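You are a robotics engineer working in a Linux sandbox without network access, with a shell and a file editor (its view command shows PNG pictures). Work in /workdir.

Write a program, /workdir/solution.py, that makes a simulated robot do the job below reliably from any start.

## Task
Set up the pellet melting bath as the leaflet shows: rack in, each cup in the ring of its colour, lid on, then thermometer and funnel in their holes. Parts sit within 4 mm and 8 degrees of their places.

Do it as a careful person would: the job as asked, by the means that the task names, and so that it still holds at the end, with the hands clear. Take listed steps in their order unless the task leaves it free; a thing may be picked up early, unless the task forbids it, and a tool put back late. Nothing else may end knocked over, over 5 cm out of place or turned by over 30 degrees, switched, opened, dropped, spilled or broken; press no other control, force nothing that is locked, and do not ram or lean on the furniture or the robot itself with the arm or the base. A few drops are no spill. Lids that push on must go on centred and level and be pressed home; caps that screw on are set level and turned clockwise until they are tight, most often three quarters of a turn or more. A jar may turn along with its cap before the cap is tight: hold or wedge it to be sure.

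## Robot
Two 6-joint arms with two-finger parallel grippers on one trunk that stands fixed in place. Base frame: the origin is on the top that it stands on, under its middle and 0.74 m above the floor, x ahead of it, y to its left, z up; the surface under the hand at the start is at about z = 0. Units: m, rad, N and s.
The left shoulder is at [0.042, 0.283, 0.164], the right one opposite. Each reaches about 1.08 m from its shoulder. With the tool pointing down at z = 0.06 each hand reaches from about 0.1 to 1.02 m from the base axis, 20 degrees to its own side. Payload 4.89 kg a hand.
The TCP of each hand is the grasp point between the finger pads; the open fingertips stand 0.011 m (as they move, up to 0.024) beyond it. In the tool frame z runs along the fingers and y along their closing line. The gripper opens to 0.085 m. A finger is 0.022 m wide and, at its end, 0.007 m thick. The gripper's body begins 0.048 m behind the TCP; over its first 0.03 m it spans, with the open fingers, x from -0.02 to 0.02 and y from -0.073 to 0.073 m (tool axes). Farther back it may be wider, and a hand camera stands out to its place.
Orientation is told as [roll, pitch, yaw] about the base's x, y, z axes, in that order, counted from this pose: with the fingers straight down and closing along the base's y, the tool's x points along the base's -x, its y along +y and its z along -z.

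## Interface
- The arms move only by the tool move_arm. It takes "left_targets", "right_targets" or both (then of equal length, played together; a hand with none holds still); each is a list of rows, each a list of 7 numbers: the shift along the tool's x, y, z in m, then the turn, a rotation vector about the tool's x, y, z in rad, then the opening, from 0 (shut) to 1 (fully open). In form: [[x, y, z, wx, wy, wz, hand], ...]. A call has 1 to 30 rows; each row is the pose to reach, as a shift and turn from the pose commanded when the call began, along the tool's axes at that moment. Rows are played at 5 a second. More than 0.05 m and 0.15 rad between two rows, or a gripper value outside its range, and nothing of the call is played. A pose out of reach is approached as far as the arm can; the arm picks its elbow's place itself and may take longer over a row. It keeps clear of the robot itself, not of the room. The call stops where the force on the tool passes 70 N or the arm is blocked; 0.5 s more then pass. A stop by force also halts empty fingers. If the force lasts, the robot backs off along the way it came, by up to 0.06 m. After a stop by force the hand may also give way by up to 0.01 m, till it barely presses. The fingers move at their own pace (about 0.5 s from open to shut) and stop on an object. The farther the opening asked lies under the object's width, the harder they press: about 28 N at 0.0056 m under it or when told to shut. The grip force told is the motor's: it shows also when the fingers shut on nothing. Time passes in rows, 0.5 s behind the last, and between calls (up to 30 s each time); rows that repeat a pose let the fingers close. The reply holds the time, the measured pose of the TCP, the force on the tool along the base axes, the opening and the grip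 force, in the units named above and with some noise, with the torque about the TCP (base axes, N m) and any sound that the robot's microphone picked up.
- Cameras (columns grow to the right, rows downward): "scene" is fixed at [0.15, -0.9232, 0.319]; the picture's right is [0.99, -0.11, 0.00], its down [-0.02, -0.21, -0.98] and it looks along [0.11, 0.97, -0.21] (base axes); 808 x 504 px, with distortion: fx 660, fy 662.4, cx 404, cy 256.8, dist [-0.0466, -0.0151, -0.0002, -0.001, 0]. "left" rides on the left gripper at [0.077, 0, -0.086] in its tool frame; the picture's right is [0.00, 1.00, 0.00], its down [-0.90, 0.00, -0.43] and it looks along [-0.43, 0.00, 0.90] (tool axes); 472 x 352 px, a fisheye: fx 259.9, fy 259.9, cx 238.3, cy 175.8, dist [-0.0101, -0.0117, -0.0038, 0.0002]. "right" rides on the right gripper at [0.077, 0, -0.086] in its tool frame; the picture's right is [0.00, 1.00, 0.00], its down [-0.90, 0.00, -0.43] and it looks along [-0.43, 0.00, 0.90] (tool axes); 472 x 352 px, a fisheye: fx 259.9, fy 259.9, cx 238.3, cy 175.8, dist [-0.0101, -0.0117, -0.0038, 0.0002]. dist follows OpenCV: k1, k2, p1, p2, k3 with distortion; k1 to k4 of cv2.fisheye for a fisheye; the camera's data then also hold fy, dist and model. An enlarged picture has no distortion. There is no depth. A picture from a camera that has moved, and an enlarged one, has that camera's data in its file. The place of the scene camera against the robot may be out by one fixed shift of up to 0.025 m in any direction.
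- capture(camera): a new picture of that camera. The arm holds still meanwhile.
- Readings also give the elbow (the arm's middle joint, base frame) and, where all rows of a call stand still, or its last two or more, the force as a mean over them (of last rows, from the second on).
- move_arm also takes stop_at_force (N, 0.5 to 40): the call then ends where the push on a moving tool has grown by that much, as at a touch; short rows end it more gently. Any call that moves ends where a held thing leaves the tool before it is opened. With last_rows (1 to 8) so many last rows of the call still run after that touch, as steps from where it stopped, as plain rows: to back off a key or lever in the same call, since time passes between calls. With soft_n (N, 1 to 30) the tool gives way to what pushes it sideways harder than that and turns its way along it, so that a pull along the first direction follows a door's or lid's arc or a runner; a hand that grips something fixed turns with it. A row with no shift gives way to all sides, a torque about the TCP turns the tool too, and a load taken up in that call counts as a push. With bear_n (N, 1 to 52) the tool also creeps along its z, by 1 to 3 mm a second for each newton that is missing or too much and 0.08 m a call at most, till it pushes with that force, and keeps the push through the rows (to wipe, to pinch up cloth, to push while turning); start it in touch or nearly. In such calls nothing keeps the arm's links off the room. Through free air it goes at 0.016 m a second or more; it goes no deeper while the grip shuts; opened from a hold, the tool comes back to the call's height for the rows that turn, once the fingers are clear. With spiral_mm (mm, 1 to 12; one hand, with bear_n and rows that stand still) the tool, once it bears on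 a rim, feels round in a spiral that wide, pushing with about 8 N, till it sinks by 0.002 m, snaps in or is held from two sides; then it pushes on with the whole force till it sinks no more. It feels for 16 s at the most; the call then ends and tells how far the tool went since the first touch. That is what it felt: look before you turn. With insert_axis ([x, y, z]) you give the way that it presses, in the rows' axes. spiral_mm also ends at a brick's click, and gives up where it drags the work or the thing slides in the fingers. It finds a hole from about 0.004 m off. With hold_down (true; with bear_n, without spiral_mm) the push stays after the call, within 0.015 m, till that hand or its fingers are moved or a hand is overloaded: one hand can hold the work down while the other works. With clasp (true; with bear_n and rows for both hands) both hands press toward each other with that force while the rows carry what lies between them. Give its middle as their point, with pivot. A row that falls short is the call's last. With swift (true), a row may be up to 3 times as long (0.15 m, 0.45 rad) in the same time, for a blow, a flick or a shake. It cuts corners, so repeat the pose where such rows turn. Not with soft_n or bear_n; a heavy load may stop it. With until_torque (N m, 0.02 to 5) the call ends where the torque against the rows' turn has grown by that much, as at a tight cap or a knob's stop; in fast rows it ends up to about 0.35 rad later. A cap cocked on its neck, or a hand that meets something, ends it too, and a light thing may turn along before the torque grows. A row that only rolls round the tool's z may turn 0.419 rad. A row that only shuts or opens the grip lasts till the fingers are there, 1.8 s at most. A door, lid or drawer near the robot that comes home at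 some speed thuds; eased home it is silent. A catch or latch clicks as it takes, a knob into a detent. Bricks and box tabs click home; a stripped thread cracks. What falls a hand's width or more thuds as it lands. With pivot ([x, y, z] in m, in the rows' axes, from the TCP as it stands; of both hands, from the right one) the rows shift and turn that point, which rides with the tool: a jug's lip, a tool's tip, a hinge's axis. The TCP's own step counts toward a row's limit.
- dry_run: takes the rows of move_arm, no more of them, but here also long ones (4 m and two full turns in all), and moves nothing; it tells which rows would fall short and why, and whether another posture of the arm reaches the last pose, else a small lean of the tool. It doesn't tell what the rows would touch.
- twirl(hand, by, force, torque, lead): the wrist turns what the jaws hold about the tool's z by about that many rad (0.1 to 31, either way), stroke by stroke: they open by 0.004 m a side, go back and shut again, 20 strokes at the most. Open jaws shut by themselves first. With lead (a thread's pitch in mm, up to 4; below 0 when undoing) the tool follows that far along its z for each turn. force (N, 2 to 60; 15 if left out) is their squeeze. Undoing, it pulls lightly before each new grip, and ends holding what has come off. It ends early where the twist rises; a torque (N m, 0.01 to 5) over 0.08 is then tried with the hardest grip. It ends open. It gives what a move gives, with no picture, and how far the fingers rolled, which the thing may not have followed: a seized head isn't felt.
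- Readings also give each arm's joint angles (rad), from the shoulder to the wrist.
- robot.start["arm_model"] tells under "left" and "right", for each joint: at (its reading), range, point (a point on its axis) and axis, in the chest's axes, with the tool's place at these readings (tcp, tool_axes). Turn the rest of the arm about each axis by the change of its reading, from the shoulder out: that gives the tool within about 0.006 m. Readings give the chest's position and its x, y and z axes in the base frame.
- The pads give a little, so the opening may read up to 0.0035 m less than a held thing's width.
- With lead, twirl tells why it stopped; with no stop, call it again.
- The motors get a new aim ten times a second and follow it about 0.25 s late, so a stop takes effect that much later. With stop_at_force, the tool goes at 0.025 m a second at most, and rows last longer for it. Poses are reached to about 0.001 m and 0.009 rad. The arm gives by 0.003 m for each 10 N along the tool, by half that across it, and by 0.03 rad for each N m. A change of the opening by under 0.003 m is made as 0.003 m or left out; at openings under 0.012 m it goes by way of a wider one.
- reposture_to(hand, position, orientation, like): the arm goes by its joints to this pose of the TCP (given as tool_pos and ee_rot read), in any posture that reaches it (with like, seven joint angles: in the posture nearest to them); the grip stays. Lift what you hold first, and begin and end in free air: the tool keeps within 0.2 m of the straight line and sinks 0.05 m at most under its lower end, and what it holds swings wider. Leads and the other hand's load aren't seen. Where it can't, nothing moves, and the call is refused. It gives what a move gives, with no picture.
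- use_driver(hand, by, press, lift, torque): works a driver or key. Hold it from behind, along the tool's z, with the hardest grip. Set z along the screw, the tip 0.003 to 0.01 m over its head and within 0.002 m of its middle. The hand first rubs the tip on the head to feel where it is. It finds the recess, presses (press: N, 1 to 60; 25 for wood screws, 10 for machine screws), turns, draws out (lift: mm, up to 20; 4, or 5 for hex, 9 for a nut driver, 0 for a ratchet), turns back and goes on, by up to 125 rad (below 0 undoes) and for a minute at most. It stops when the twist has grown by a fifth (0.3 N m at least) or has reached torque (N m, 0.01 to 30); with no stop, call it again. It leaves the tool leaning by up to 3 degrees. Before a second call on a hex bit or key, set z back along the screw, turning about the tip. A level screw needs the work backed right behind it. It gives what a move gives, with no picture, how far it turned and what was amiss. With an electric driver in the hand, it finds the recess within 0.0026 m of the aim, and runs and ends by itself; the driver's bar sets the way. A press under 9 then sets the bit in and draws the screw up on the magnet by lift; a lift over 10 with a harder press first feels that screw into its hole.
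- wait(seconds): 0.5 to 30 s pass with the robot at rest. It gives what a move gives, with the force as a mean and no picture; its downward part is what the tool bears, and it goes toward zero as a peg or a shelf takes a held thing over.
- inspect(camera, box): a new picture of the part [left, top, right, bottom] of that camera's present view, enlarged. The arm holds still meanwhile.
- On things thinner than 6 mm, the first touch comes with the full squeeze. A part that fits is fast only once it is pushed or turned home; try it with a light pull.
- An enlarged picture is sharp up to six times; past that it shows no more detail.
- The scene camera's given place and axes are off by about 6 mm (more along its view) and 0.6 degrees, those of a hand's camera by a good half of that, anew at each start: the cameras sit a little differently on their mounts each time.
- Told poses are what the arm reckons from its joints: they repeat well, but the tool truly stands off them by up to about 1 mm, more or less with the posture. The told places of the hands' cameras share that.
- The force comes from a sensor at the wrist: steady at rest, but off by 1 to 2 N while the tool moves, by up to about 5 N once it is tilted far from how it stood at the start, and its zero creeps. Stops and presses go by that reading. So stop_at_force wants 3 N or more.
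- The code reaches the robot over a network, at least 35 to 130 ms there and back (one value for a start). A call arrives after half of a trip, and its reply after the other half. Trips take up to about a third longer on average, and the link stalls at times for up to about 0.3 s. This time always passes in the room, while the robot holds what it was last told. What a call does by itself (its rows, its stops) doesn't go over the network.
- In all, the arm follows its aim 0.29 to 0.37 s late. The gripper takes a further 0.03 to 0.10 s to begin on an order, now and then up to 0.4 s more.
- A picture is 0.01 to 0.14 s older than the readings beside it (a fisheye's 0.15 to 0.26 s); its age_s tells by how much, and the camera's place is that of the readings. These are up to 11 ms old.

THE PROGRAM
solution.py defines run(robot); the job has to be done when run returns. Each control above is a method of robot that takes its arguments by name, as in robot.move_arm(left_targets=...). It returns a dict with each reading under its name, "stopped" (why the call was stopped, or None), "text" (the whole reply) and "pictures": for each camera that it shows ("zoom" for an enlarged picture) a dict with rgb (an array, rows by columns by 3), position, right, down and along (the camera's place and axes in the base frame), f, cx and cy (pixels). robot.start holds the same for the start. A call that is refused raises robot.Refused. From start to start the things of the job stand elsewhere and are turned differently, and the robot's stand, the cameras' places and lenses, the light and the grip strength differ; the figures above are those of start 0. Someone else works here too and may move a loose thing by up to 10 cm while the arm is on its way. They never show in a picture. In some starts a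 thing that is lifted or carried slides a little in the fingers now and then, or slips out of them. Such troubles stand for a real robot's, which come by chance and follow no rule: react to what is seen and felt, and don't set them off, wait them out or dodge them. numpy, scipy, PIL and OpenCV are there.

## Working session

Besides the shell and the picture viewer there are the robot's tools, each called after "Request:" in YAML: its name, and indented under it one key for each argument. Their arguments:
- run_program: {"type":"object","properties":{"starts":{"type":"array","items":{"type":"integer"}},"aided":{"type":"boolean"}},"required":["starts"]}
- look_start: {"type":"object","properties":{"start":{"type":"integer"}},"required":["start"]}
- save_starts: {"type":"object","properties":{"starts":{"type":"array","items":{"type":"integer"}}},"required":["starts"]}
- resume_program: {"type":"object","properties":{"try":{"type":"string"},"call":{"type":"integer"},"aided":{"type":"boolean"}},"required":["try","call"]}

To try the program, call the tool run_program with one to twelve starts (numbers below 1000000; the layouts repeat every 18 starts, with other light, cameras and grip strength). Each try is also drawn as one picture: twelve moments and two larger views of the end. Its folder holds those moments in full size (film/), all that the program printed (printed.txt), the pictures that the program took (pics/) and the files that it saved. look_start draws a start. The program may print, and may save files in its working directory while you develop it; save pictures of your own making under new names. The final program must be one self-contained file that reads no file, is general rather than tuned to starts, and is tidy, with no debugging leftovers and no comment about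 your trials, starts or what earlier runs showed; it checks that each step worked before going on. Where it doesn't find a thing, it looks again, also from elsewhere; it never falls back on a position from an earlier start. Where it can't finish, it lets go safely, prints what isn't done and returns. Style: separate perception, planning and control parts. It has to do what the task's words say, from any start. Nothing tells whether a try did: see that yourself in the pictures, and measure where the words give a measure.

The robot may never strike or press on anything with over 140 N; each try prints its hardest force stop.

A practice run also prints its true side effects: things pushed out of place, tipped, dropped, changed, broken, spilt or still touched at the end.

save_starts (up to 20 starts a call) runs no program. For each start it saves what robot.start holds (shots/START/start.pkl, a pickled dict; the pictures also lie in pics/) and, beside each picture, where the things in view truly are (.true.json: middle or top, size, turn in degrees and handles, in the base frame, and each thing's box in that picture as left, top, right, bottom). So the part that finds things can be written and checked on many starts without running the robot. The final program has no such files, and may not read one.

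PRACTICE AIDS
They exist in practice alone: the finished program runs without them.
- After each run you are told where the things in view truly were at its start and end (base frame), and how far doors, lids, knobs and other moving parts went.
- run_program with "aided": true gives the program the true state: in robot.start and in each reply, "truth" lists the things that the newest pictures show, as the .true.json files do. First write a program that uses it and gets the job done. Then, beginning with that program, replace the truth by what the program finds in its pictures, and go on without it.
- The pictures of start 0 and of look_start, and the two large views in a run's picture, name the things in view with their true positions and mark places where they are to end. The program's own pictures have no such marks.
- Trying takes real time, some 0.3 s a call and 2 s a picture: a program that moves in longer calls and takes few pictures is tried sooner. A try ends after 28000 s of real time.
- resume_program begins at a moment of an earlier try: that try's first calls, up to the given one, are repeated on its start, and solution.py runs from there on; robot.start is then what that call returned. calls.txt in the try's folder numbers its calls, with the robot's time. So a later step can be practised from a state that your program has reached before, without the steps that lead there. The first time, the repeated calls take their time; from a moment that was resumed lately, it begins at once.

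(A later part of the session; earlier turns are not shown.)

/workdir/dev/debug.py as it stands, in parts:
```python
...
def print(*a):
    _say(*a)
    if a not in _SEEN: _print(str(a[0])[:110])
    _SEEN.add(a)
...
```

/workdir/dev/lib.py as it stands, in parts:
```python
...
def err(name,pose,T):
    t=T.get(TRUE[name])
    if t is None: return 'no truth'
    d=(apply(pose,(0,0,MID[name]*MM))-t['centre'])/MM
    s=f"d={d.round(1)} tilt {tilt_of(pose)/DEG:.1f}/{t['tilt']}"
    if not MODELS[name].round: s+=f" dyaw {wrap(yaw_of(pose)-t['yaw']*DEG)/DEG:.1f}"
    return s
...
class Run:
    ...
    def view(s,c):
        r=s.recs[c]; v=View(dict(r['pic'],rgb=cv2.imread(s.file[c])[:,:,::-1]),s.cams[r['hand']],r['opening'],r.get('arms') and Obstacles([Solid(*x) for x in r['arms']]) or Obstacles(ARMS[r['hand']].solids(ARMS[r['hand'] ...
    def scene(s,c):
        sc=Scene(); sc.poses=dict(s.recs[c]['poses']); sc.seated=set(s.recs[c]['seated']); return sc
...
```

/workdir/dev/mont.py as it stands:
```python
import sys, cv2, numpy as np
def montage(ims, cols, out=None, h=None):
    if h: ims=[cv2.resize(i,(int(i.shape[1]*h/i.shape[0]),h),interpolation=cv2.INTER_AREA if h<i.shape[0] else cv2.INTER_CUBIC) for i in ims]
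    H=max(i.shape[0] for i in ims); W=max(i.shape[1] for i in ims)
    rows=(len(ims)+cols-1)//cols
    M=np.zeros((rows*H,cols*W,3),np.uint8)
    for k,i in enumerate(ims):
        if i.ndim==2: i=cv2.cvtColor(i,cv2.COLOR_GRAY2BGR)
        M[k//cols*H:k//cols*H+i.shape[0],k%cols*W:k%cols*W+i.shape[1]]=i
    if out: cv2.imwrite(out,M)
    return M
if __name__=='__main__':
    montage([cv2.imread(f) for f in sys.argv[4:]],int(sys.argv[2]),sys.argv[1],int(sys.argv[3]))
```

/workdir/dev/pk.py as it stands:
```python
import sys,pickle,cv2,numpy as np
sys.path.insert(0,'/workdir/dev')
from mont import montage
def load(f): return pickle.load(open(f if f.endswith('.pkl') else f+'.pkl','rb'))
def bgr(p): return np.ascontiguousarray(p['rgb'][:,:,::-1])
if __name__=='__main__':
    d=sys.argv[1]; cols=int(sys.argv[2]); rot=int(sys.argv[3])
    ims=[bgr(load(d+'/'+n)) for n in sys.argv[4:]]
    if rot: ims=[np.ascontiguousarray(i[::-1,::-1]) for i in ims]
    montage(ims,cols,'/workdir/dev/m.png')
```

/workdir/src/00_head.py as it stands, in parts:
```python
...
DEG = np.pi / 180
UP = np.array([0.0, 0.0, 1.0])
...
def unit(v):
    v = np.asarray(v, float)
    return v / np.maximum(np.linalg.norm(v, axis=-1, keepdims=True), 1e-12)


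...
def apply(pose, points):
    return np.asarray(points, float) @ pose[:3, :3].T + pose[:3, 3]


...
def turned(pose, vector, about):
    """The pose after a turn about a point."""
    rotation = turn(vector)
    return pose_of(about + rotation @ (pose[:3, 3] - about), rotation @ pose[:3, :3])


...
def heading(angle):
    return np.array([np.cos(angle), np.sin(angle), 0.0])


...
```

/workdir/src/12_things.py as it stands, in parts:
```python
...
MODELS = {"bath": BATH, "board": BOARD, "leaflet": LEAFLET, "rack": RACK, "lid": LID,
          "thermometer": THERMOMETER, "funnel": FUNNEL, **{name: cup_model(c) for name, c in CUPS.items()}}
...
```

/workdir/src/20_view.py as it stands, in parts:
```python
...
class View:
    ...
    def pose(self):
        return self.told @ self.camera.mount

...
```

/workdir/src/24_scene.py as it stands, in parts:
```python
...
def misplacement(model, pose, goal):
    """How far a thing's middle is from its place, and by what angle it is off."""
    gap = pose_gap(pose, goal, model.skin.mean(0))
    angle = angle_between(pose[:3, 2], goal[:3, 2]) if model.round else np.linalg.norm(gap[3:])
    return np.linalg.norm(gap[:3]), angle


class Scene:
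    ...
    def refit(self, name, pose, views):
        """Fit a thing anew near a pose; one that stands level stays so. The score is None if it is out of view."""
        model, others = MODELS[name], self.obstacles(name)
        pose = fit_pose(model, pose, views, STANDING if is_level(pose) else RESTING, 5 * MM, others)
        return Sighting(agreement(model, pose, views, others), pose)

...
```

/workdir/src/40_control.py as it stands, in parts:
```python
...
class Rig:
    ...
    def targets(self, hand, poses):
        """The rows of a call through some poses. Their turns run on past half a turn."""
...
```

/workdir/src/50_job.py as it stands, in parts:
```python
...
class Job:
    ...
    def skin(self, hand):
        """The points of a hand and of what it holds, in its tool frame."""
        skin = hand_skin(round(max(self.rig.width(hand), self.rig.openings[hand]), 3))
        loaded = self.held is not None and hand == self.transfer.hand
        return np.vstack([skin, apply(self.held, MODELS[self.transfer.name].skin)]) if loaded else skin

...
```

```bash
cd /workdir && cat src/50_job.py
```

```text
# ======================================================================================
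# The job
# ======================================================================================

# Poses for wide views of the whole table, as (x, y, z, pitch, yaw); a second search uses the second set.
SURVEYS = [
    {"right": [(0.35, -0.40, 0.37, 15, 0), (0.35, -0.14, 0.37, 15, 0)],
     "left": [(0.35, 0.08, 0.37, 15, 0), (0.35, 0.34, 0.37, 15, 0)]},
    {"right": [(0.44, -0.52, 0.39, 15, 0), (0.44, -0.27, 0.39, 18, 0), (0.3, -0.1, 0.37, 0, 0)],
     "left": [(0.44, -0.03, 0.39, 18, 0), (0.44, 0.22, 0.39, 18, 0), (0.42, 0.48, 0.39, 15, 0)]}]
# Views of the bath that show how a camera sits, as (yaw toward the other hand, pitch, distance).
CALIBRATION_VIEWS = [(0, 18, 0.25), (-90, -20, 0.26), (90, -10, 0.31)]
SEARCH_ORDER = ["lid", "rack", "funnel", "thermometer", *sorted(CUPS, key=lambda name: name == "white cup")]
MOST_STEPS = 60


class Job:
    def __init__(self, robot):
        self.rig, self.scene = Rig(robot), Scene()
        self.planner = Planner(self.rig.arms, self.scene)
        self.hand = HANDS[0]
        self.transfer = self.held = self.aim = None
        self.calibrated = self.sure = False
        self.failed_searches, self.dial_tries = 0, 4

    # ---- moving and looking

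    def skin(self, hand):
        """The points of a hand and of what it holds, in its tool frame."""
        skin = hand_skin(round(max(self.rig.width(hand), self.rig.openings[hand]), 3))
        loaded = self.held is not None and hand == self.transfer.hand
        return np.vstack([skin, apply(self.held, MODELS[self.transfer.name].skin)]) if loaded else skin

    def room(self, hand):
        carried = [] if self.held is None else [self.transfer.name]
        return self.planner.room(hand, *carried, other_joints=self.rig.joints(other_hand(hand)))

    def move(self, hand, target):
        arm, start = self.rig.arms[hand], self.rig.tool(hand)
        if arm.solve(start) is None:
            start = arm.relaxed(self.rig.joints(hand))
        for path in self.room(hand).routes(start, target, self.skin(hand)):
            if not self.rig.out_of_reach(hand, thinned(path, 24)):
                self.hand = hand
                return self.rig.follow(hand, path, 0.04 if self.held is None else 0.025)
        raise Setback(f"the {hand} hand finds no clear way")

    def park(self, hand):
        if not self.rig.is_at(hand, self.planner.parks[hand], 0.01, 5 * DEG):
            self.move(hand, self.planner.parks[hand])

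    def make_way(self, hand):
        """Park the other hand; this one goes first if it is in the way of that."""
        try:
            self.park(other_hand(hand))
        except Setback:
            if self.held is not None:
                raise
            self.park(hand)
            self.park(other_hand(hand))

    def travel(self, hand, target, opening=None):
        """Bring a hand to a pose, with the other one out of the way."""
        self.make_way(hand)
        if opening is not None:
            self.rig.openings[hand] = opening
        self.move(hand, target)

    def go_straight(self, hand, *targets, step=0.02):
        poses = [self.rig.tool(hand), *targets]
        self.rig.follow(hand, [pose for a, b in zip(poses, targets) for pose in straight(a, b)], step)

    def look_at(self, hand, name):
        return self.rig.close(hand, apply(self.scene.poses[name], MODELS[name].skin))

    def check_around(self, view, *without):
        """Make sure that the things in a wide view are still where they were."""
        gone = [name for name in self.scene.poses
                if name not in (*without, "board", "leaflet") and self.scene.is_gone(name, [view])]
        if gone:
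            raise Setback(f"something has moved: {', '.join(gone)}")

    # ---- finding the things

    def wide_views(self):
        views = []
        self.planner.choose_parks()
        for hand, places in SURVEYS[self.failed_searches % len(SURVEYS)].items():
            for x, y, z, pitch, yaw in places:
                self.travel(hand, pose_of((x, y, z), tool_axes(0, pitch * DEG, yaw * DEG)), FULL_OPENING)
                views += [self.rig.wide(hand),
                          self.rig.close(hand, np.array([(0.12, y - 0.15, 0.03), (0.48, y + 0.15, 0.03)]))]
        return views

    def calibrate_cameras(self, views):
        """Find the bath, and from closer views of it how the cameras sit and see colours."""
        own = {hand: [view for view in views if view.camera is self.rig.cameras[hand]] for hand in HANDS}
        for hand in HANDS:
            self.rig.cameras[hand].balance([view for view in own[hand] if view.fisheye])
        for view in views:
            view.develop()
        self.find_bath(Search(views))
        self.scene.poses["board"] = self.scene.poses["bath"]
        self.find_leaflet(views)
        for hand in HANDS:
            bath, side = self.scene.poses["bath"], self.planner.arms[hand].side
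            for yaw, pitch, distance in CALIBRATION_VIEWS:
                self.travel(hand, self.planner.clear_view(hand, apply(bath, BATH.mark), side * yaw * DEG,
                                                          pitch * DEG, distance), FULL_OPENING)
                own[hand].append(self.look_at(hand, "bath"))
            self.scene.poses["bath"] = calibrate(self.rig.cameras[hand], own[hand], bath)
        board = fit_pose(BOARD, self.scene.poses["bath"], views, STANDING, 8 * MM)
        self.scene.poses["board"] = levelled(BOARD, board, BOARD_TOP)
        self.scene.poses["leaflet"] = fit_pose(LEAFLET, self.scene.poses["leaflet"], views, STANDING, 8 * MM)
        self.calibrated = True

    def find_bath(self, search):
        sighting = search.bath()
        if sighting.score < 0.25:
            self.failed_searches += 1
            raise Setback("the bath isn't in sight")
        self.scene.relocate("bath", sighting.pose)

    def find_leaflet(self, views):
        behind = apply(self.scene.poses["board"], (0, 0.23, -BOARD_TOP))
        self.scene.poses["leaflet"] = search_standing("leaflet", [v for v in views if v.fisheye], behind, 150).pose

    def study(self, name):
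        """Look at a part closely from two sides; True if it is there."""
        model, views = MODELS[name], []
        hand, viewpoints = self.planner.viewpoints(name)
        spot = apply(self.scene.poses[name], model.mark)
        for tool in viewpoints:
            self.travel(hand, tool, FULL_OPENING)
            reach = np.linalg.norm(model.skin - model.mark, axis=1).max()
            views.append(self.rig.close(hand, circle(spot, reach, "plain").points))
        sighting = best_fit(name, views, spot, self.scene.obstacles(name))
        sighting = self.scene.settle(name, sighting, views)
        self.scene.poses[name] = sighting.pose
        return sighting.score > 0.42

    def find_part(self, name, search):
        seated = self.scene.in_a_seat(name, search.views)
        taken = self.scene.taken(name, self.failed_searches % 3 < 2)
        for sighting in [seated] if seated else search.part(name, self.scene.obstacles(name), taken)[:3]:
            if sighting.score > 0.2:
                near = nearest_views(search.views, apply(sighting.pose, MODELS[name].mark))
                score, self.scene.poses[name] = seated or self.scene.settle(name, sighting, near)
                if seated or score > SURE and is_level(self.scene.poses[name]) or self.study(name):
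                    self.scene.judge(name)
                    return
        self.scene.forget(name)

    def survey(self):
        """Look over the whole table, and search for all that isn't where it was believed to be."""
        views = self.wide_views()
        if not self.calibrated:
            self.calibrate_cameras(views)
        search = Search(views)
        if self.scene.is_gone("bath", views):
            self.find_bath(search)
        if self.scene.is_gone("leaflet", views):
            self.find_leaflet(views)
        for name in [name for name in PARTS if name in self.scene.poses and self.scene.is_gone(name, views)]:
            self.scene.forget(name)
        for name in SEARCH_ORDER:
            if name not in self.scene.poses:
                self.find_part(name, search)
        for name in PARTS:
            if name in self.scene.poses and name not in self.scene.seated:
                self.scene.judge(name)
        self.scene.note_clutter(search.paints)
        missing = [name for name in PARTS if name not in self.scene.poses]
        if missing:
            self.failed_searches += 1
            if self.failed_searches % 3:
                raise Setback(f"not in sight: {', '.join(missing)}")
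        self.sure = True

    # ---- picking and placing

    def sight(self, hand, name):
        """Refine a part's pose from where the hand is; returns the view."""
        view = self.look_at(hand, name)
        if not self.scene.track(name, [view]):
            self.scene.forget(name)
            raise Setback(f"the {name} isn't where it should be")
        return view

    def confirm(self, hand, name):
        """See where a part is and whether that is its place, and that nothing near it has moved."""
        view = self.sight(hand, name)
        self.scene.judge(name)
        self.check_around(view if view.fisheye else self.rig.wide(hand), name)

    def approach(self, transfer):
        """Come up to a part with open fingers, watching it; returns the way to it if it still fits."""
        name, hand = transfer.name, transfer.hand
        hold = inverse(self.scene.poses[name]) @ transfer.pick.tool
        was_seated = name in self.scene.seated
        self.travel(hand, transfer.pick.behind, transfer.pick.opening)
        self.confirm(hand, name)
        reach = self.planner.picking(transfer, hold)
        if reach is None or (name in self.scene.seated) != was_seated:
            return None
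        self.go_straight(hand, reach.behind, shifted(reach.tool, -35 * MM * reach.tool[:3, 2]))
        self.sight(hand, name)
        nearer = self.planner.picking(transfer, hold)
        if nearer is None:
            self.go_straight(hand, reach.behind)
        return nearer

    def take(self, transfer):
        """Close the fingers on a part; returns the way that they took, or None if the plan no longer fits."""
        name, hand, width = transfer.name, transfer.hand, transfer.grasp.width
        self.transfer, reach = transfer, self.approach(transfer)
        if reach is None:
            return None
        self.go_straight(hand, shifted(reach.tool, -30 * MM * reach.tool[:3, 2]))
        if self.rig.feel(hand, reach.tool, 6, 5 * MM):
            raise Setback(f"the hand met something on its way to the {name}")
        self.rig.grip(hand, width)
        if not self.rig.holds(hand, width):
            raise Setback(f"the fingers missed the {name}")
        return reach

    def pick(self, transfer):
        name, hand, reach = transfer.name, transfer.hand, self.take(transfer)
        if reach is None:
            return
        self.scene.unseat(name)
        self.held = inverse(self.rig.tool(hand)) @ self.scene.poses[name]
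        swing_ = 1 if tilt_of(self.scene.poses[name]) < 5 * DEG else 4
        self.go_straight(hand, reach.above, step=0.012)
        self.look_at_load(swing_)

    def check_grip(self):
        if not self.rig.holds(self.hand, self.transfer.grasp.width):
            raise Setback(f"the {self.transfer.name} has left the hand")

    def look_at_load(self, swing_=0.3):
        """See how the part lies in the hand now; returns the view, and whether it was made out there."""
        self.check_grip()
        name, tool = self.transfer.name, self.rig.tool(self.hand)
        self.scene.poses[name] = tool @ self.held
        view = self.look_at(self.hand, name)
        held = self.scene.track_held(name, tool, self.held, view, swing_)
        if held is not None:
            self.held, self.scene.poses[name] = held, tool @ held
        return view, held is not None

    def sight_seat(self, swing_):
        """Measure the held part and what is to carry it, with the one camera."""
        name, support = self.transfer.name, SEATS[self.transfer.name][0]
        view, seen = self.look_at_load(swing_)
        if not seen:
            raise Setback(f"the {name} can't be made out in the hand")
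        if not self.scene.track(support, [view] if view.fisheye else [view, self.look_at(self.hand, support)]):
            raise Setback(f"the {support} isn't where it was")

    def line_up(self, target, height):
        """Bring the held part to a height straight above a target, looking again after each large correction."""
        for _ in range(4):
            reach = self.planner.placing(self.transfer, target, self.held)
            entry, tool = shifted(reach.tool, height * UP), self.rig.tool(self.hand)
            near = self.rig.is_at(self.hand, entry, 1.5 * MM, 1 * DEG)
            self.go_straight(self.hand, shifted(entry, max(0.0, (tool - entry)[2, 3]) * UP), entry)
            if near:
                break
            self.look_at_load()
        return reach

    def lower(self, tool, beyond):
        """Lower the held part until it touches; returns how far above its target it is then."""
        now = self.rig.tool(self.hand)
        self.rig.feel(self.hand, shifted(now, ((tool - now)[2, 3] - beyond) * UP), 6, 2.5 * MM)
        self.check_grip()
        return (self.rig.tool(self.hand) - tool)[2, 3]

    def release(self, reach, target):
        """Let go, draw back and see where the part has come to rest."""
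        name, hand = self.transfer.name, self.transfer.hand
        self.rig.set_opening(hand, reach.opening)
        self.held, self.scene.poses[name] = None, target
        self.go_straight(hand, shifted(self.rig.tool(hand), (reach.behind - reach.tool)[:3, 3]), step=0.02)
        self.rig.set_opening(hand, FULL_OPENING)
        self.confirm(hand, name)

    def seat(self):
        """Put the held part in its place; if it lands beside it, look again and then feel for the way in."""
        name, hand = self.transfer.name, self.transfer.hand
        for attempt in range(4):
            self.travel(hand, self.planner.lookout(self.transfer, self.held))
            self.sight_seat(4 if attempt else 0.3)
            reach = self.line_up(self.scene.goal(name), ENTRIES[name] + 8 * MM)
            height = self.lower(reach.tool, 5 * MM)
            if height > ENTRIES[name] - 5 * MM > 5 * MM and attempt:
                self.rig.press(hand, 10, 3, spiral_mm=4)
                height = self.lower(reach.tool, 5 * MM)
            if height < (7 if MODELS[name].round else 3) * MM:
                return self.release(reach, self.scene.goal(name))
            self.go_straight(hand, shifted(self.rig.tool(hand), (reach.above - self.rig.tool(hand))[2, 3] * UP))
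        raise Setback(f"the {name} doesn't go in")

    def put_down(self, target):
        """Put the held part down at a free place."""
        self.travel(self.transfer.hand, self.planner.placing(self.transfer, target, self.held).above)
        self.look_at_load()
        reach = self.line_up(target, 15 * MM)
        self.lower(reach.tool, 15 * MM)
        self.release(reach, target)

    def set_dial(self):
        """Read which way the seated thermometer's dial faces, and turn it as the leaflet shows."""
        name, poses = "thermometer", self.scene.poses
        self.dial_tries -= 1
        self.planner.choose_parks()
        reading = self.planner.twist(name, 0)
        self.travel(reading.hand, reading.pick.behind, FULL_OPENING)
        needle = needle_direction(self.sight(reading.hand, name), poses[name])
        if needle is None:
            raise Setback("the thermometer's needle can't be made out")
        angle = wrap(yaw_of(poses["lid"]) + NEEDLE - needle)
        if abs(angle) < 4 * DEG:
            self.dial_tries = 0
            return
        reach = self.take(self.planner.twist(name, angle))
        if reach:
            self.go_straight(self.hand, *(turned(reach.tool, share * angle * UP, reach.tool[:3, 3]) for share in (0.5, 1)))
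            self.release(reach, poses[name])

    def rehearse(self, transfer):
        """Ask the robot whether it can follow a transfer; returns the tool pose that is the trouble, if any."""
        hand, pick, place = transfer.hand, transfer.pick, transfer.place
        self.make_way(hand)
        path = []
        for reach, way, poses in zip((pick, place), self.planner.ways(transfer, self.rig.tool(hand)),
                                     ((pick.behind, pick.tool, pick.above), (place.above, place.tool, place.behind))):
            if way is None:
                return reach.tool
            path += thinned(way, 10) + list(poses)
            if max(self.rig.out_of_reach(hand, path), default=-1) >= len(path) - len(poses):
                return reach.tool
        return None

    def plan(self, name, goal):
        """The best next transfer of a part that the robot can follow; None if there is none."""
        for _ in range(20):
            transfer = self.planner.next_transfer(name, goal)
            trouble = None if transfer is None else self.rehearse(transfer)
            if trouble is None:
                return transfer
            self.planner.failures[transfer.hand] += [Failure(trouble, 1.2, 0.05), Failure(trouble, 99, 0.004)]
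        return None

    def advance(self, name):
        """Bring a part, or first a part that is in its way, one transfer nearer to its place."""
        if name not in self.scene.poses:
            raise Setback(f"the {name} hasn't been found")
        blockers = self.scene.blockers(name)
        transfer = self.plan(blockers[0], None) if blockers else self.plan(name, self.scene.goal(name))
        neighbour = self.scene.neighbour(name)
        transfer = transfer or neighbour and self.plan(neighbour, None)
        if transfer is None:
            self.scene.forget(name)
            self.failed_searches += 1
            raise Setback(f"there is no safe way to move the {name}")
        self.aim = transfer.pick.tool
        self.pick(transfer)
        self.aim = transfer.place.tool
        if self.held is not None and transfer.final:
            self.seat()
        elif self.held is not None:
            self.put_down(transfer.target)

    # ---- setbacks

    def set_aside(self):
        """Put down a part that is still in the hand after a setback."""
        name = self.transfer.name
        store = [self.scene.poses["board"] @ STORES[name]] if name in STORES else []
        for target in chain((target for stages in self.planner.stages(name) for _, target in stages), store):
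            try:
                self.planner.placing(self.transfer, target, self.held)
            except Setback:
                continue
            return self.put_down(target)
        raise Setback(f"there is no place to put the {name} down")

    def back_off(self):
        """Get the working hand out from between the things, with its part if it still has it."""
        hand, tool = self.hand, self.rig.tool(self.hand)
        if self.held is not None and self.rig.holds(hand, self.transfer.grasp.width):
            rise = TRAVEL_HEIGHT + 0.015 - apply(tool, self.skin(hand))[:, 2].min()
            self.rig.feel(hand, shifted(tool, max(rise, 0.01) * UP), 20, 5 * MM)
            return
        if self.held is not None:
            self.scene.forget(self.transfer.name)
            self.held = self.aim = None
        if self.rig.width(hand) > self.rig.openings[hand] + 1 * MM or self.rig.openings[hand] < 0.01:
            self.rig.set_opening(hand, self.rig.width(hand) + 12 * MM)
        self.rig.feel(hand, self.room(hand).withdrawal(tool, self.skin(hand)), 20, 5 * MM)

    def step(self):
        """Do the next thing that is needed; False when nothing is left."""
        waiting = [name for name in PARTS if name not in self.scene.seated]
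        if self.held is not None:
            self.set_aside()
        elif not self.sure:
            self.survey()
        elif waiting == ["funnel"] and self.dial_tries:
            self.set_dial()
        elif waiting:
            self.advance(waiting[0])
        return bool(waiting)

    def let_go(self):
        """Lower a part that is still in the hand onto what is under it, and open."""
        tool = self.rig.tool(self.hand)
        self.rig.feel(self.hand, shifted(tool, (0.02 - tool[2, 3]) * UP), 5, 3 * MM)
        self.rig.set_opening(self.hand, self.rig.width(self.hand) + 12 * MM)
        self.held = None
        self.back_off()

    def recover(self, setback):
        """Get clear, and see to it that the next plan starts from a new look and differs from the last."""
        print(f"Setback: {setback}")
        self.sure = False
        with suppress(Setback):
            self.back_off()
        if self.aim is not None:
            self.planner.failures[self.hand].append(Failure(self.aim, 0.8, 0.05))

    def do(self):
        for hand in HANDS:
            tool = self.rig.tool(hand)
            with suppress(Setback):
                self.go_straight(hand, shifted(tool, max(0.0, 0.42 - tool[2, 3]) * UP), step=0.04)
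        for _ in range(MOST_STEPS):
            self.aim = None
            try:
                if not self.step():
                    break
            except Setback as setback:
                self.recover(setback)
        if self.held is not None:
            with suppress(Setback):
                self.let_go()
        for hand in (self.hand, other_hand(self.hand)):
            with suppress(Setback):
                self.park(hand)
        waiting = [name for name in PARTS if name not in self.scene.seated]
        print(f"Not in place: {', '.join(waiting)}" if waiting else "The bath is set up.")


def run(robot):
    Job(robot).do()
```

```bash
cd /workdir && grep -nE "^\[(1[3-9][0-9])\|" runs/021_start101/log.txt | cut -c1-200 | head -60; cat dev/debug.py
```

```text
48:[130|41|333] PLAN black cup right final w=38 lean=-15 open=60 cost=0.97 (0.19,0.49)
49:[137|41|343]  track black cup True 0.73 err=[ 0.3  0.3 -0.5] tilt 0.0/0
50:[140|41|346]  track black cup True 0.68 err=[ 0.3  0.2 -0.2] tilt 0.0/0
51:[145|42|357]  held black cup 0.83 change [ 0.1  0.4 -1. ] [ 0.  -0.2  0. ] err=[ 0.2  0.1 -0.3] tilt 0.2/0
52:[148|42|364]  held black cup 0.83 change [ 0.5 -0.1  0.2] [-0.1  0.1 -0. ] err=[-0.8  0.2  0.8] tilt 0.4/0
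53:[149|42|365]  track rack True 0.82 err=[-0.1  0.6  0.3] tilt 0.1/0 dyaw -0.0
54:[151|42|369]  held black cup 0.78 change [ 0.3  0.3 -0.2] [-0.  -0.1 -0. ] err=[-0.8  0.5  1.2] tilt 0.5/0
55:[153|42|376]  lower: 1.1 mm left [-0.8, 0.0, 1.3] True
56:[157|42|383]  track black cup True 0.80 err=[-7.1 -1.2 25. ] tilt 3.6/0
57:[158|43|386] PLAN black cup left final w=38 lean=0 open=60 cost=0.11 (0.07,0.03)
58:[165|44|394]  track black cup False 0.32 err=[-7.1 -1.2 25. ] tilt 3.6/0
59:[165|44|394] Setback: the black cup isn't where it should be
60:[186|46|417]  judge black cup True [0.6 0. ]
61:[186|46|417]  found black cup [372.5 -40.9  16.1] err=[-0.5  1.1  0.1] tilt 0.1/0
62:[186|47|418] PLAN white cup left final w=38 lean=0 open=60 cost=0.12 (0.09,0.01)
63:[191|47|424]  track white cup True 0.88 err=[-0.6  0.9  0.1] tilt 0.0/0
64:[194|47|428]  track white cup True 0.87 err=[-0.5  0.6 -0.2] tilt 0.0/0
65:[199|47|438]  held white cup 0.75 change [ 0.6  0.6 -0.2] [-0.1  0.   0. ] err=[-0.8  0.4 -0. ] tilt 0.7/1


# ---------------------------------------------------------------- development hooks
import pickle as _pickle, time as _time, traceback as _tb
np.set_printoptions(precision=1, suppress=True, linewidth=200)
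_TRUE={'rack':'cup rack','lid':'bath lid','thermometer':'dial thermometer','funnel':'filling funnel','bath':'melting bath','leaflet':'bath leaflet',**{n:n.replace(' cup',' pellet cup') for n in CUPS}}
_MID={'rack':34,'lid':32.5,'thermometer':48.5,'funnel':47,'bath':24,'leaflet':132.5,**{n:30 for n in CUPS}}
class _D: calls=0; truth={}; views=[]; job=None; t0=0; log=[]
def _err(name,pose):
    t=_D.truth.get(_TRUE.get(name))
    if t is None or pose is None: return ''
    d=(apply(pose,(0,0,_MID[name]*MM))-t['centre'])/MM
    s=f"err={d.round(1)} tilt {tilt_of(pose)/DEG:.1f}/{t['tilt']}"
    if not MODELS[name].round: s+=f" dyaw {wrap(yaw_of(pose)-t['yaw']*DEG)/DEG:.1f}"
    return s
_LOG=open('log.txt','w')
def _say(*a): _print(f'[{_D.calls}|{_time.process_time()-_D.t0:.0f}|{_time.time()-_D.w0:.0f}]',*a,file=_LOG,flush=True)
_print=print
_SEEN=set()
def print(*a):
    _say(*a)
    if a not in _SEEN: _print(str(a[0])[:110])
    _SEEN.add(a)
class _Robot:
    def __init__(s,r): s.r=r; s.start=r.start; s.Refused=r.Refused; s.note(r.start)
    def note(s,rep):
        t=rep.get('truth') or []
        if isinstance(t,dict): t=t.get('things',[])
        for x in t:
            o=_D.truth.get(x['name']); held=_D.job and _D.job.transfer and _TRUE[_D.job.transfer.name]==x['name']
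            if o and x['name'] in _TRUE.values() and not held and np.linalg.norm(np.subtract(o['centre'],x['centre']))>0.003: _say('   TRUTH MOVED',x['name'],o['centre'],o['tilt'],'->',x['centre'],x['tilt'])
            _D.truth[x['name']]=x
    def __getattr__(s,k):
        def f(**kw):
            rep=getattr(s.r,k)(**kw); _D.calls+=1; s.note(rep)
            if k=='dry_run' and 'fall short' in rep['text']: _say('   dry text',rep['text'][:260])
            if k=='move_arm':
                h='left' if 'left_targets' in kw else 'right'; o={a:b for a,b in kw.items() if 'targets' not in a and a!='insert_axis'}
                _D.log.append(f"{_D.calls} {h} rows={len(kw[h+'_targets'])} g={kw[h+'_targets'][-1][6]*85:.1f} {o} -> {rep[h+'_tool_pos']} {rep[h+'_ee_rot']} w={rep[h+'_gripper_width']} gf={rep[h+'_grasp_force']} F={rep[h+'_contact_force']} {rep.get('stopped')} {rep.get('sound','')}")
                if rep.get('stopped') and ('stop_at_force' not in kw or 'force' not in str(rep['stopped']) and 'touch' not in str(rep['stopped'])): _say('   stopped:',rep['stopped'])
                extra=[x for x in rep if not x.startswith(('left','right','chest')) and x not in('stopped','text','time_s','pictures','truth','head pan, tilt') and not x.startswith('stopped')]
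                if extra: _say('   extra',{x:rep[x] for x in extra})
            return rep
        return f
def _wrap(cls,name,after=None,before=None):
    old=getattr(cls,name)
    def new(self,*a,**k):
        if before: before(self,*a,**k)
        r=old(self,*a,**k)
        if after: after(self,r,*a,**k)
        return r
    setattr(cls,name,new)
def _view(s,r,picture,camera,opening,arms):
    j=_D.job; hand=[h for h in HANDS if j.rig.cameras[h] is camera][0]; s.call=_D.calls
    f=_tb.extract_stack(limit=8); why=[x.name for x in f if x.name not in('new','_view','view','wide','close','look_at','<genexpr>','step','do')][-2:]
    _D.views.append(dict(call=_D.calls,hand=hand,pic={k:v for k,v in picture.items() if k!='rgb'},opening=opening,arms=list(zip(arms.poses,arms.halves,arms.corners,arms.walls)),why=why,tool=j.rig.tool(hand),truth=dict(_D.truth),poses=dict(j.scene.poses),seated=set(j.scene.seated),held=j.held,name=j.transfer and j.transfer.name))
_wrap(View,'__init__',_view)
def _track(s,r,name,views): _say(' track',name,r,'%.2f'%(agreement(MODELS[name],s.poses[name],views,s.obstacles(name)) or 0),_err(name,s.poses[name]))
_wrap(Scene,'track',_track)
def _held(s,r,name,tool,held,view,sw):
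    if r is None: return _say(' held',name,'NOT FOUND')
    g=pose_gap(held,r,MODELS[name].mark); _say(' held',name,'%.2f'%agreement(MODELS[name],tool@r,[view],s.obstacles(name)),'change',g[:3]/MM,g[3:]/DEG,_err(name,tool@r))
_wrap(Scene,'track_held',_held)
_wrap(Scene,'is_gone',lambda s,r,name,views:r and _say(' gone',name,_err(name,s.poses[name])))
_wrap(Search,'part',lambda s,r,name,*a:_say(' search',name,[round(float(x.score),2) for x in r[:4]],_err(name,r[0].pose) if r else ''))
_wrap(Job,'study',lambda s,r,name:_say(' study',name,r,_err(name,s.scene.poses[name])))
_wrap(Job,'find_part',lambda s,r,name,search:_say(' found',name,name in s.scene.poses and s.scene.poses[name][:3,3]/MM,_err(name,s.scene.poses.get(name))))
_wrap(Job,'calibrate_cameras',lambda s,r,views:_say(' calibrated',[s.rig.cameras[h].mount[:3,3]/MM for h in HANDS],_err('bath',s.scene.poses['bath']),'leaflet',_err('leaflet',s.scene.poses['leaflet'])))
_wrap(Job,'rehearse',lambda s,r,t:r is not None and _say(' REHEARSAL FAILED at','pick' if r is t.pick.tool else 'place',r[:3,3]/MM,r[:3,2]*10))
_wrap(Rig,'out_of_reach',lambda s,r,hand,poses:r and _say('   dry',hand,sorted(r),'of',len(poses)))
_wrap(Planner,'next_transfer',lambda s,t,name,goal:_say('PLAN',name,'NONE') if t is None else _say('PLAN',name,t.hand,'final' if t.final else f'stage {t.target[:3,3]/MM}',f'w={t.grasp.width/MM:.0f} lean={t.grasp.lean/DEG:.0f} open={t.pick.opening/MM:.0f} cost={t.cost:.2f} ({t.pick.cost:.2f},{t.place.cost:.2f})'))
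_wrap(Job,'lower',lambda s,r,*a:_say(' lower: %.1f mm left'%(r/MM),s.rig.readings[s.transfer.hand+'_contact_force'],bool(s.rig.readings['stopped'])))
_wrap(Rig,'press',lambda s,r,hand,*a,**k:_say(' press',a,k,r))
_wrap(Scene,'judge',lambda s,r,name:s.goal(name) is not None and misplacement(MODELS[name],s.poses[name],s.goal(name))[0]<0.02 and _say(' judge',name,r,np.array(misplacement(MODELS[name],s.poses[name],s.goal(name)))/(MM,DEG)))
_nd=needle_direction
def needle_direction(view,pose):
    r=_nd(view,pose); _say(' needle',r and round(wrap(r-NEEDLE)/DEG,1),'true',_D.truth.get('dial thermometer',{}).get('yaw')); return r
def _state(j):
    st=dict(clutter=[tuple(x) for x in j.scene.clutter],poses=j.scene.poses,seated=j.scene.seated,cams={h:(c.mount,c.grey,{k:v for k,v in c.lens.items() if k!='rgb'}) for h,c in j.rig.cameras.items()},openings=j.rig.openings,hand=j.hand,sure=j.sure,calibrated=j.calibrated,arms={h:a.__dict__ for h,a in j.planner.arms.items()})
    if j.held is None: _pickle.dump(st,open(f'state{_D.calls}.p','wb'))
_wrap(Job,'step',before=_state)
_run=run
def run(robot):
    _D.t0=_time.process_time(); _D.w0=_time.time(); _say(_time.ctime()); r=_Robot(robot)
    try:
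        if RESUME:
            st=_pickle.loads(RESUME[1]); _D.calls=RESUME[0]
            j=_D.job=Job.__new__(Job); r.start=dict(r.start,arm_model=RESUME[2],pictures={h:dict(st['cams'][h][2],rgb=np.zeros((352,472,3))) for h in HANDS},**{'chest position':[0,0,.1641]}); Job.__init__(j,r)
            j.scene.poses.update(st['poses']); j.scene.clutter=[Solid(*x) for x in st.get('clutter',[])]; j.scene.seated|=st['seated']; j.rig.openings=st['openings']; j.hand=st['hand']; j.sure=st['sure']; j.calibrated=st['calibrated']
            for h in HANDS: j.rig.cameras[h].mount,j.rig.cameras[h].grey=st['cams'][h][:2]; j.planner.arms[h].__dict__.update(st['arms'][h])
        else: j=_D.job=Job(r)
        j.do()
    except SystemExit: pass
    finally:
        _say('END',_D.job.rig.readings['time_s'])
        _pickle.dump(dict(views=_D.views,cams={h:(c.mount,c.grey) for h,c in _D.job.rig.cameras.items()}),open('views.p','wb')); open('moves.txt','w').write('\n'.join(_D.log))
```

```bash
cd /workdir && export OMP_NUM_THREADS=1 OPENBLAS_NUM_THREADS=1 && cat dev/lib.py && cat dev/show.py && python dev/show.py 021_start101 2 157 165
```

```text
import sys,glob,pickle,time,os,json
sys.path.insert(0,'/workdir/dev')
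from pk import load,bgr
from mont import montage
for _f in sorted(glob.glob('/workdir/src/*.py')): exec(compile(open(_f).read(),_f,'exec'))
np.set_printoptions(precision=2,suppress=True,linewidth=200)
TRUE={'rack':'cup rack','lid':'bath lid','thermometer':'dial thermometer','funnel':'filling funnel','bath':'melting bath','leaflet':'bath leaflet',**{n:n.replace(' cup',' pellet cup') for n in CUPS}}
MID={'rack':34,'lid':32.5,'thermometer':48.5,'funnel':47,'bath':24,'leaflet':132.5,**{n:30 for n in CUPS}}
def draw(model,pose,view,k=1,im=None,col=(255,0,255),others=()):
    if im is None: im=cv2.resize(bgr(view.picture),None,fx=k,fy=k,interpolation=cv2.INTER_CUBIC)
    o=visible_outline(model,pose,view,others)
    for u,v in view.project(o.points):
        if 0<u<2000 and 0<v<2000: cv2.circle(im,(int(round((u+.5)*k-.5)),int(round((v+.5)*k-.5))),1 if k>1 or not view.fisheye else 0,col,-1)
    return im
def err(name,pose,T):
    t=T.get(TRUE[name])
    if t is None: return 'no truth'
    d=(apply(pose,(0,0,MID[name]*MM))-t['centre'])/MM
    s=f"d={d.round(1)} tilt {tilt_of(pose)/DEG:.1f}/{t['tilt']}"
    if not MODELS[name].round: s+=f" dyaw {wrap(yaw_of(pose)-t['yaw']*DEG)/DEG:.1f}"
    return s
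_st=pickle.load(open('/workdir/shots/0/start.pkl','rb')); ARMS={h:ArmModel(_st['arm_model'][h],_st['chest position']) for h in HANDS}
class Run:
    def __init__(s,d):
        s.d=d if d.startswith('runs') else (glob.glob(f'/workdir/runs/{d}') or glob.glob(f'/workdir/runs/{d}*'))[0]; D=pickle.load(open(s.d+'/views.p','rb')); s.recs={r['call']:r for r in D['views']}
        s.cams={h:Camera(None) for h in HANDS}
        for h in HANDS: s.cams[h].mount,s.cams[h].grey=D['cams'][h]
        s.files=sorted([f for f in glob.glob(s.d+'/pics/*.png') if not os.path.basename(f).startswith('000_')],key=lambda f:int(os.path.basename(f).split('_')[0]))
        s.file={c:f for c,f in zip(sorted(s.recs),s.files)}
    def view(s,c):
        r=s.recs[c]; v=View(dict(r['pic'],rgb=cv2.imread(s.file[c])[:,:,::-1]),s.cams[r['hand']],r['opening'],r.get('arms') and Obstacles([Solid(*x) for x in r['arms']]) or Obstacles(ARMS[r['hand']].solids(ARMS[r['hand']].solve(r['tool']),False)) ); v.rec=r; v.call=c; return v
    def scene(s,c):
        sc=Scene(); sc.poses=dict(s.recs[c]['poses']); sc.seated=set(s.recs[c]['seated']); return sc
    def true_pose(s,c,n,like=None):
        t=s.recs[c]['truth'][TRUE[n]]; ax=like[:3,:3] if like is not None and t['tilt']>1 else turn(t['yaw']*DEG*UP)
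        return pose_of(np.array(t['centre'])-ax@(0,0,MID[n]*MM),ax)
def label(im,t): cv2.putText(im,str(t),(4,16),0,.5,(0,0,0),3); cv2.putText(im,str(t),(4,16),0,.5,(0,255,255),1); return im
exec(open('/workdir/dev/lib.py').read())
R=Run(sys.argv[1]); ims=[]
for a in sys.argv[3:]:
    c,*n=a.split(':'); v=R.view(int(c)); im=bgr(v.picture).copy()
    for k in n:
        k=[m for m in MODELS if m.startswith(k)][0]; im=draw(MODELS[k],v.rec['poses'][k],v,1,im,others=R.scene(v.call).obstacles(k))
    ims.append(label(im,c))
montage(ims,int(sys.argv[2]),'/workdir/dev/m.png')
```

View /workdir/dev/m.png

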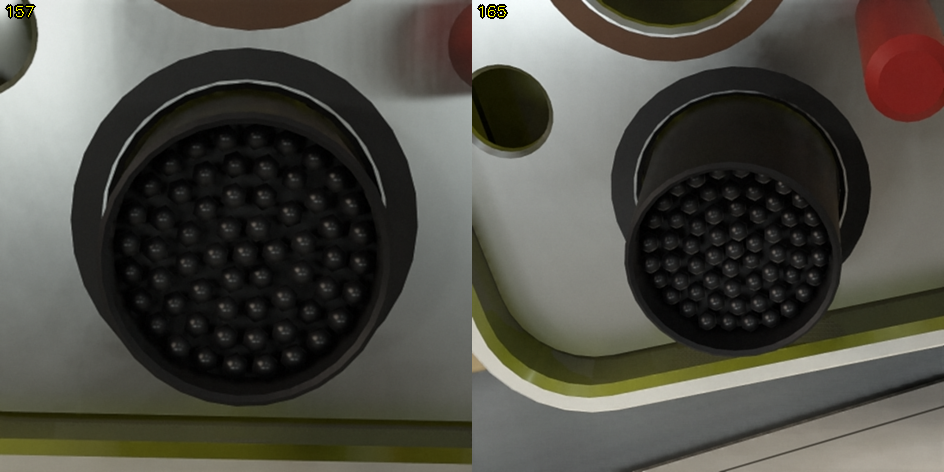

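```bash
cd /workdir && export OMP_NUM_THREADS=1 OPENBLAS_NUM_THREADS=1 && cat > dev/t1.py <<'E'
exec(open('/workdir/dev/lib.py').read())
R=Run('021_start101'); v=R.view(157); sc=R.scene(157); n='black cup'; model=MODELS[n]; pose=sc.poses[n]
b=sc.refit(n,pose,[v]); print(b.score,err(n,b.pose,v.rec['truth']))
for angle in range(0,360,90):
    side=apply(pose, 2 * model.skin.mean(0) - heading(angle * DEG) * model.skin.max(0))
    p=turned(pose, 5 * DEG * unit(np.cross(UP, side - pose[:3, 3])), side)
    e=sc.refit(n,p,[v]); print(angle,e.score,err(n,e.pose,v.rec['truth']), misplacement(model,e.pose,pose))
E
python dev/t1.py; grep -h " track " runs/021*/log.txt runs/017*/log.txt | grep True | awk '{print}' | grep -E "tilt [1-9]" | cut -c1-130 | head -40
```

```text
0.6179909809826393 d=[-2.2  0.7  1.4] tilt 0.1/0
0 0.756635894887682 d=[ 0.  -3.8 12.1] tilt 11.7/0 (np.float64(0.012687957315039704), 0.20641407564394393)
90 0.8022698215588436 d=[-7.1 -1.2 25. ] tilt 3.6/0 (np.float64(0.025802952102232317), 0.0647699100094518)
180 0.6702299679918529 d=[ 1.   4.6 12. ] tilt 12.3/0 (np.float64(0.0125036240048498), 0.21215941829970703)
270 0.6823012799577722 d=[-8.3  0.8 27.2] tilt 1.1/0 (np.float64(0.02824325451468658), 0.018308809876769316)
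[63|26|190]  track rack True 0.80 err=[-0.1  0.2 -0.6] tilt 3.5/3 dyaw 0.2
[66|26|194]  track rack True 0.80 err=[ 0.2  0.3 -0.6] tilt 3.5/3 dyaw 0.2
[222|52|492]  track thermometer True 0.81 err=[-0.4 -0.1  0.6] tilt 15.7/15
[225|52|496]  track thermometer True 0.81 err=[-0.3 -0.1  0.4] tilt 15.5/15
[57|30|192]  track thermometer True 0.70 err=[-0.6  0.7 -0.6] tilt 54.1/54
[60|30|195]  track thermometer True 0.72 err=[-0.6  0.6 -0.4] tilt 54.1/54
[78|32|233]  track thermometer True 0.50 err=[-0.7  0.1 -0.6] tilt 79.4/79
[157|42|383]  track black cup True 0.80 err=[-7.1 -1.2 25. ] tilt 3.6/0
[272|55|560]  track thermometer True 0.48 err=[-1.1  0.8 -0.7] tilt 79.3/79
[275|55|563]  track thermometer True 0.45 err=[-0.6  0.3 -0.4] tilt 79.2/79
[63|26|187]  track rack True 0.80 err=[ 0.5  0.8 -1.4] tilt 3.4/3 dyaw -0.1
[66|26|190]  track rack True 0.80 err=[ 0.4  0.9 -1.4] tilt 3.4/3 dyaw -0.1
[103|32|241]  track rack True 0.79 err=[ 0.   1.1 -1.5] tilt 3.4/3 dyaw -0.2
[106|32|244]  track rack True 0.78 err=[-0.2  0.8 -1.2] tilt 3.4/3 dyaw -0.3
[299|58|574]  track thermometer True 0.81 err=[-0.1  0.1  0.9] tilt 84.8/85
[302|58|578]  track thermometer True 0.79 err=[ 0.2  0.4 -0.2] tilt 85.7/85
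[69|31|201]  track rack True 0.81 err=[ 0.3  0.4 -0.7] tilt 6.3/6 dyaw -0.1
[72|31|204]  track rack True 0.80 err=[ 0.3  0.2 -0.8] tilt 6.3/6 dyaw -0.1
[240|50|504]  track lid True 0.91 err=[ 0.6  0.3 -0.6] tilt 4.6/5 dyaw -0.4
[243|51|507]  track lid True 0.91 err=[ 0.1  0.1 -0.7] tilt 4.8/5 dyaw -0.3
[270|59|568]  track thermometer True 0.78 err=[-0.5  0.1  0.4] tilt 15.3/15
[273|59|572]  track thermometer True 0.79 err=[-0.4 -0.3  0.4] tilt 15.5/15
[87|30|236]  track yellow cup True 0.76 err=[ 5.1 -1.1 -1.6] tilt 9.2/0
[224|54|515]  track thermometer True 0.78 err=[ 0.3 -0.5 -0.1] tilt 73.4/73
[227|54|520]  track thermometer True 0.69 err=[ 0.6 -0.2 -0.2] tilt 73.5/73
[63|24|176]  track rack True 0.77 err=[ 0.9  0.2 -0.5] tilt 3.3/3 dyaw 0.6
[66|24|180]  track rack True 0.76 err=[ 0.8 -0.1 -0.6] tilt 3.4/3 dyaw 0.6
[286|63|573]  track thermometer True 0.66 err=[ 0.3 -0.3  1.4] tilt 85.7/85
[289|63|577]  track thermometer True 0.83 err=[0.  0.2 1. ] tilt 86.0/85
[306|64|610]  track thermometer True 0.60 err=[ 0.  -0.4  0.5] tilt 79.2/79
[312|67|618]  track thermometer True 0.58 err=[-0.1 -0.5 -0.3] tilt 79.6/79
[315|67|625]  track thermometer True 0.51 err=[ 0.  -0.5 -0.4] tilt 79.5/79
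[63|26|191]  track rack True 0.78 err=[ 0.1 -0.6 -0.5] tilt 3.5/3 dyaw 0.4
[66|27|195]  track rack True 0.76 err=[ 0.  -0.8 -0.7] tilt 3.4/3 dyaw 0.4
[226|47|494]  track thermometer True 0.74 err=[-0.  -0.6  0.3] tilt 78.7/79
[229|47|497]  track thermometer True 0.82 err=[-0.2 -0.7 -0.3] tilt 79.1/79
[63|27|192]  track rack True 0.82 err=[ 0.4  0.1 -0.8] tilt 3.5/3 dyaw -0.0
[66|27|195]  track rack True 0.80 err=[-0.1  0.5 -1. ] tilt 3.5/3 dyaw -0.0
[224|53|509]  track thermometer True 0.75 err=[-0.4  0.   0.3] tilt 85.3/85
[227|53|512]  track thermometer True 0.65 err=[-0.2 -0.1  0.7] tilt 85.3/85
```

```bash
cd /workdir && grep -B6 -A8 "track yellow cup True 0.76 err=\[ 5.1" runs/0{17,21}*/log.txt | cut -c1-170
```

```text
runs/021_start104/log.txt-[70|25|205]  held rack 0.73 change [ 0.3 -0.1  0.1] [ 0.  -0.1 -0. ] err=[-0.4 -1.3  0.5] tilt 0.2/0 dyaw 0.3
runs/021_start104/log.txt-[72|25|213]  lower: 0.4 mm left [0.3, -0.4, 0.2] True
runs/021_start104/log.txt-[76|25|218]  track rack True 0.81 err=[ 0.3 -0.4 -0.1] tilt 0.1/0 dyaw 0.2
runs/021_start104/log.txt-[76|25|218]  judge rack True [0.9 0.1]
runs/021_start104/log.txt-[77|29|224] PLAN yellow cup right final w=38 lean=-15 open=60 cost=1.00 (0.20,0.48)
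runs/021_start104/log.txt-[84|29|233]  track yellow cup True 0.76 err=[ 0.5  0.4 -0.6] tilt 0.1/0
runs/021_start104/log.txt:[87|30|236]  track yellow cup True 0.76 err=[ 5.1 -1.1 -1.6] tilt 9.2/0
runs/021_start104/log.txt-[92|30|247]  held yellow cup 0.52 change [ 4.7  0.6 -2.7] [-1.9  6.  -5.2] err=[-0.1  0.3  0.8] tilt 2.3/1
runs/021_start104/log.txt-[95|30|255]  held yellow cup 0.62 change [-0.3  0.3  0.6] [-0.5  1.1 -0. ] err=[0.1 0.2 0.5] tilt 1.0/2
runs/021_start104/log.txt-[96|31|256]  track rack True 0.80 err=[ 0.1  0.4 -0.4] tilt 0.1/0 dyaw 0.2
runs/021_start104/log.txt-[98|31|261]  held yellow cup 0.54 change [0.3 0.  0.2] [-0.   0.2 -0. ] err=[-0.4  0.8  0.4] tilt 0.7/1
runs/021_start104/log.txt-[100|31|269]  lower: 0.9 mm left [-0.5, 0.6, 1.9] True
runs/021_start104/log.txt-[104|31|275]  track yellow cup True 0.69 err=[ 0.5  0.8 -0.4] tilt 0.1/0
runs/021_start104/log.txt-[104|31|275]  judge yellow cup True [0.8 0. ]
runs/021_start104/log.txt-[105|32|277] PLAN black cup left final w=38 lean=0 open=60 cost=0.25 (0.14,0.07)
```

```bash
cd /workdir && cp -r src src_bak21 && awk 'length>120{print FILENAME":"FNR": "length}' src/*.py; python - <<'E'
import re,glob,ast
s=''.join(open(f).read() for f in sorted(glob.glob('/workdir/src/*.py')))
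t=ast.parse(s)
names=set()
for n in ast.walk(t):
    if isinstance(n,(ast.FunctionDef,ast.ClassDef)): names.add(n.name)
for n in t.body:
    if isinstance(n,ast.Assign):
        for x in ast.walk(n.targets[0]):
            if isinstance(x,ast.Name): names.add(x.id)
    if isinstance(n,(ast.Import,ast.ImportFrom)):
        for a in n.names: names.add(a.asname or a.name)
for k in sorted(names):
    c=len(re.findall(r'\b'+k+r'\b',s))
    if c<2: print('unused',k)
# unused args / locals
for n in ast.walk(t):
    if isinstance(n,ast.FunctionDef):
        loads={x.id for x in ast.walk(n) if isinstance(x,ast.Name) and isinstance(x.ctx,ast.Load)}
        for a in n.args.args:
            if a.arg not in loads and a.arg!='self': print('arg',n.name,a.arg)
        for x in ast.walk(n):
            if isinstance(x,ast.Name) and isinstance(x.ctx,ast.Store) and x.id not in loads and x.id!='_': print('local',n.name,x.id)
E
python -m pyflakes --version; python -m pycodestyle --version
```

```text
src/22_search.py:51: 121
src/30_plan.py:29: 122
src/30_plan.py:300: 122
src/30_plan.py:306: 123
src/50_job.py:331: 123
unused LID_TOP
python3.13: No module named pyflakes
python3.13: No module named pycodestyle
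```

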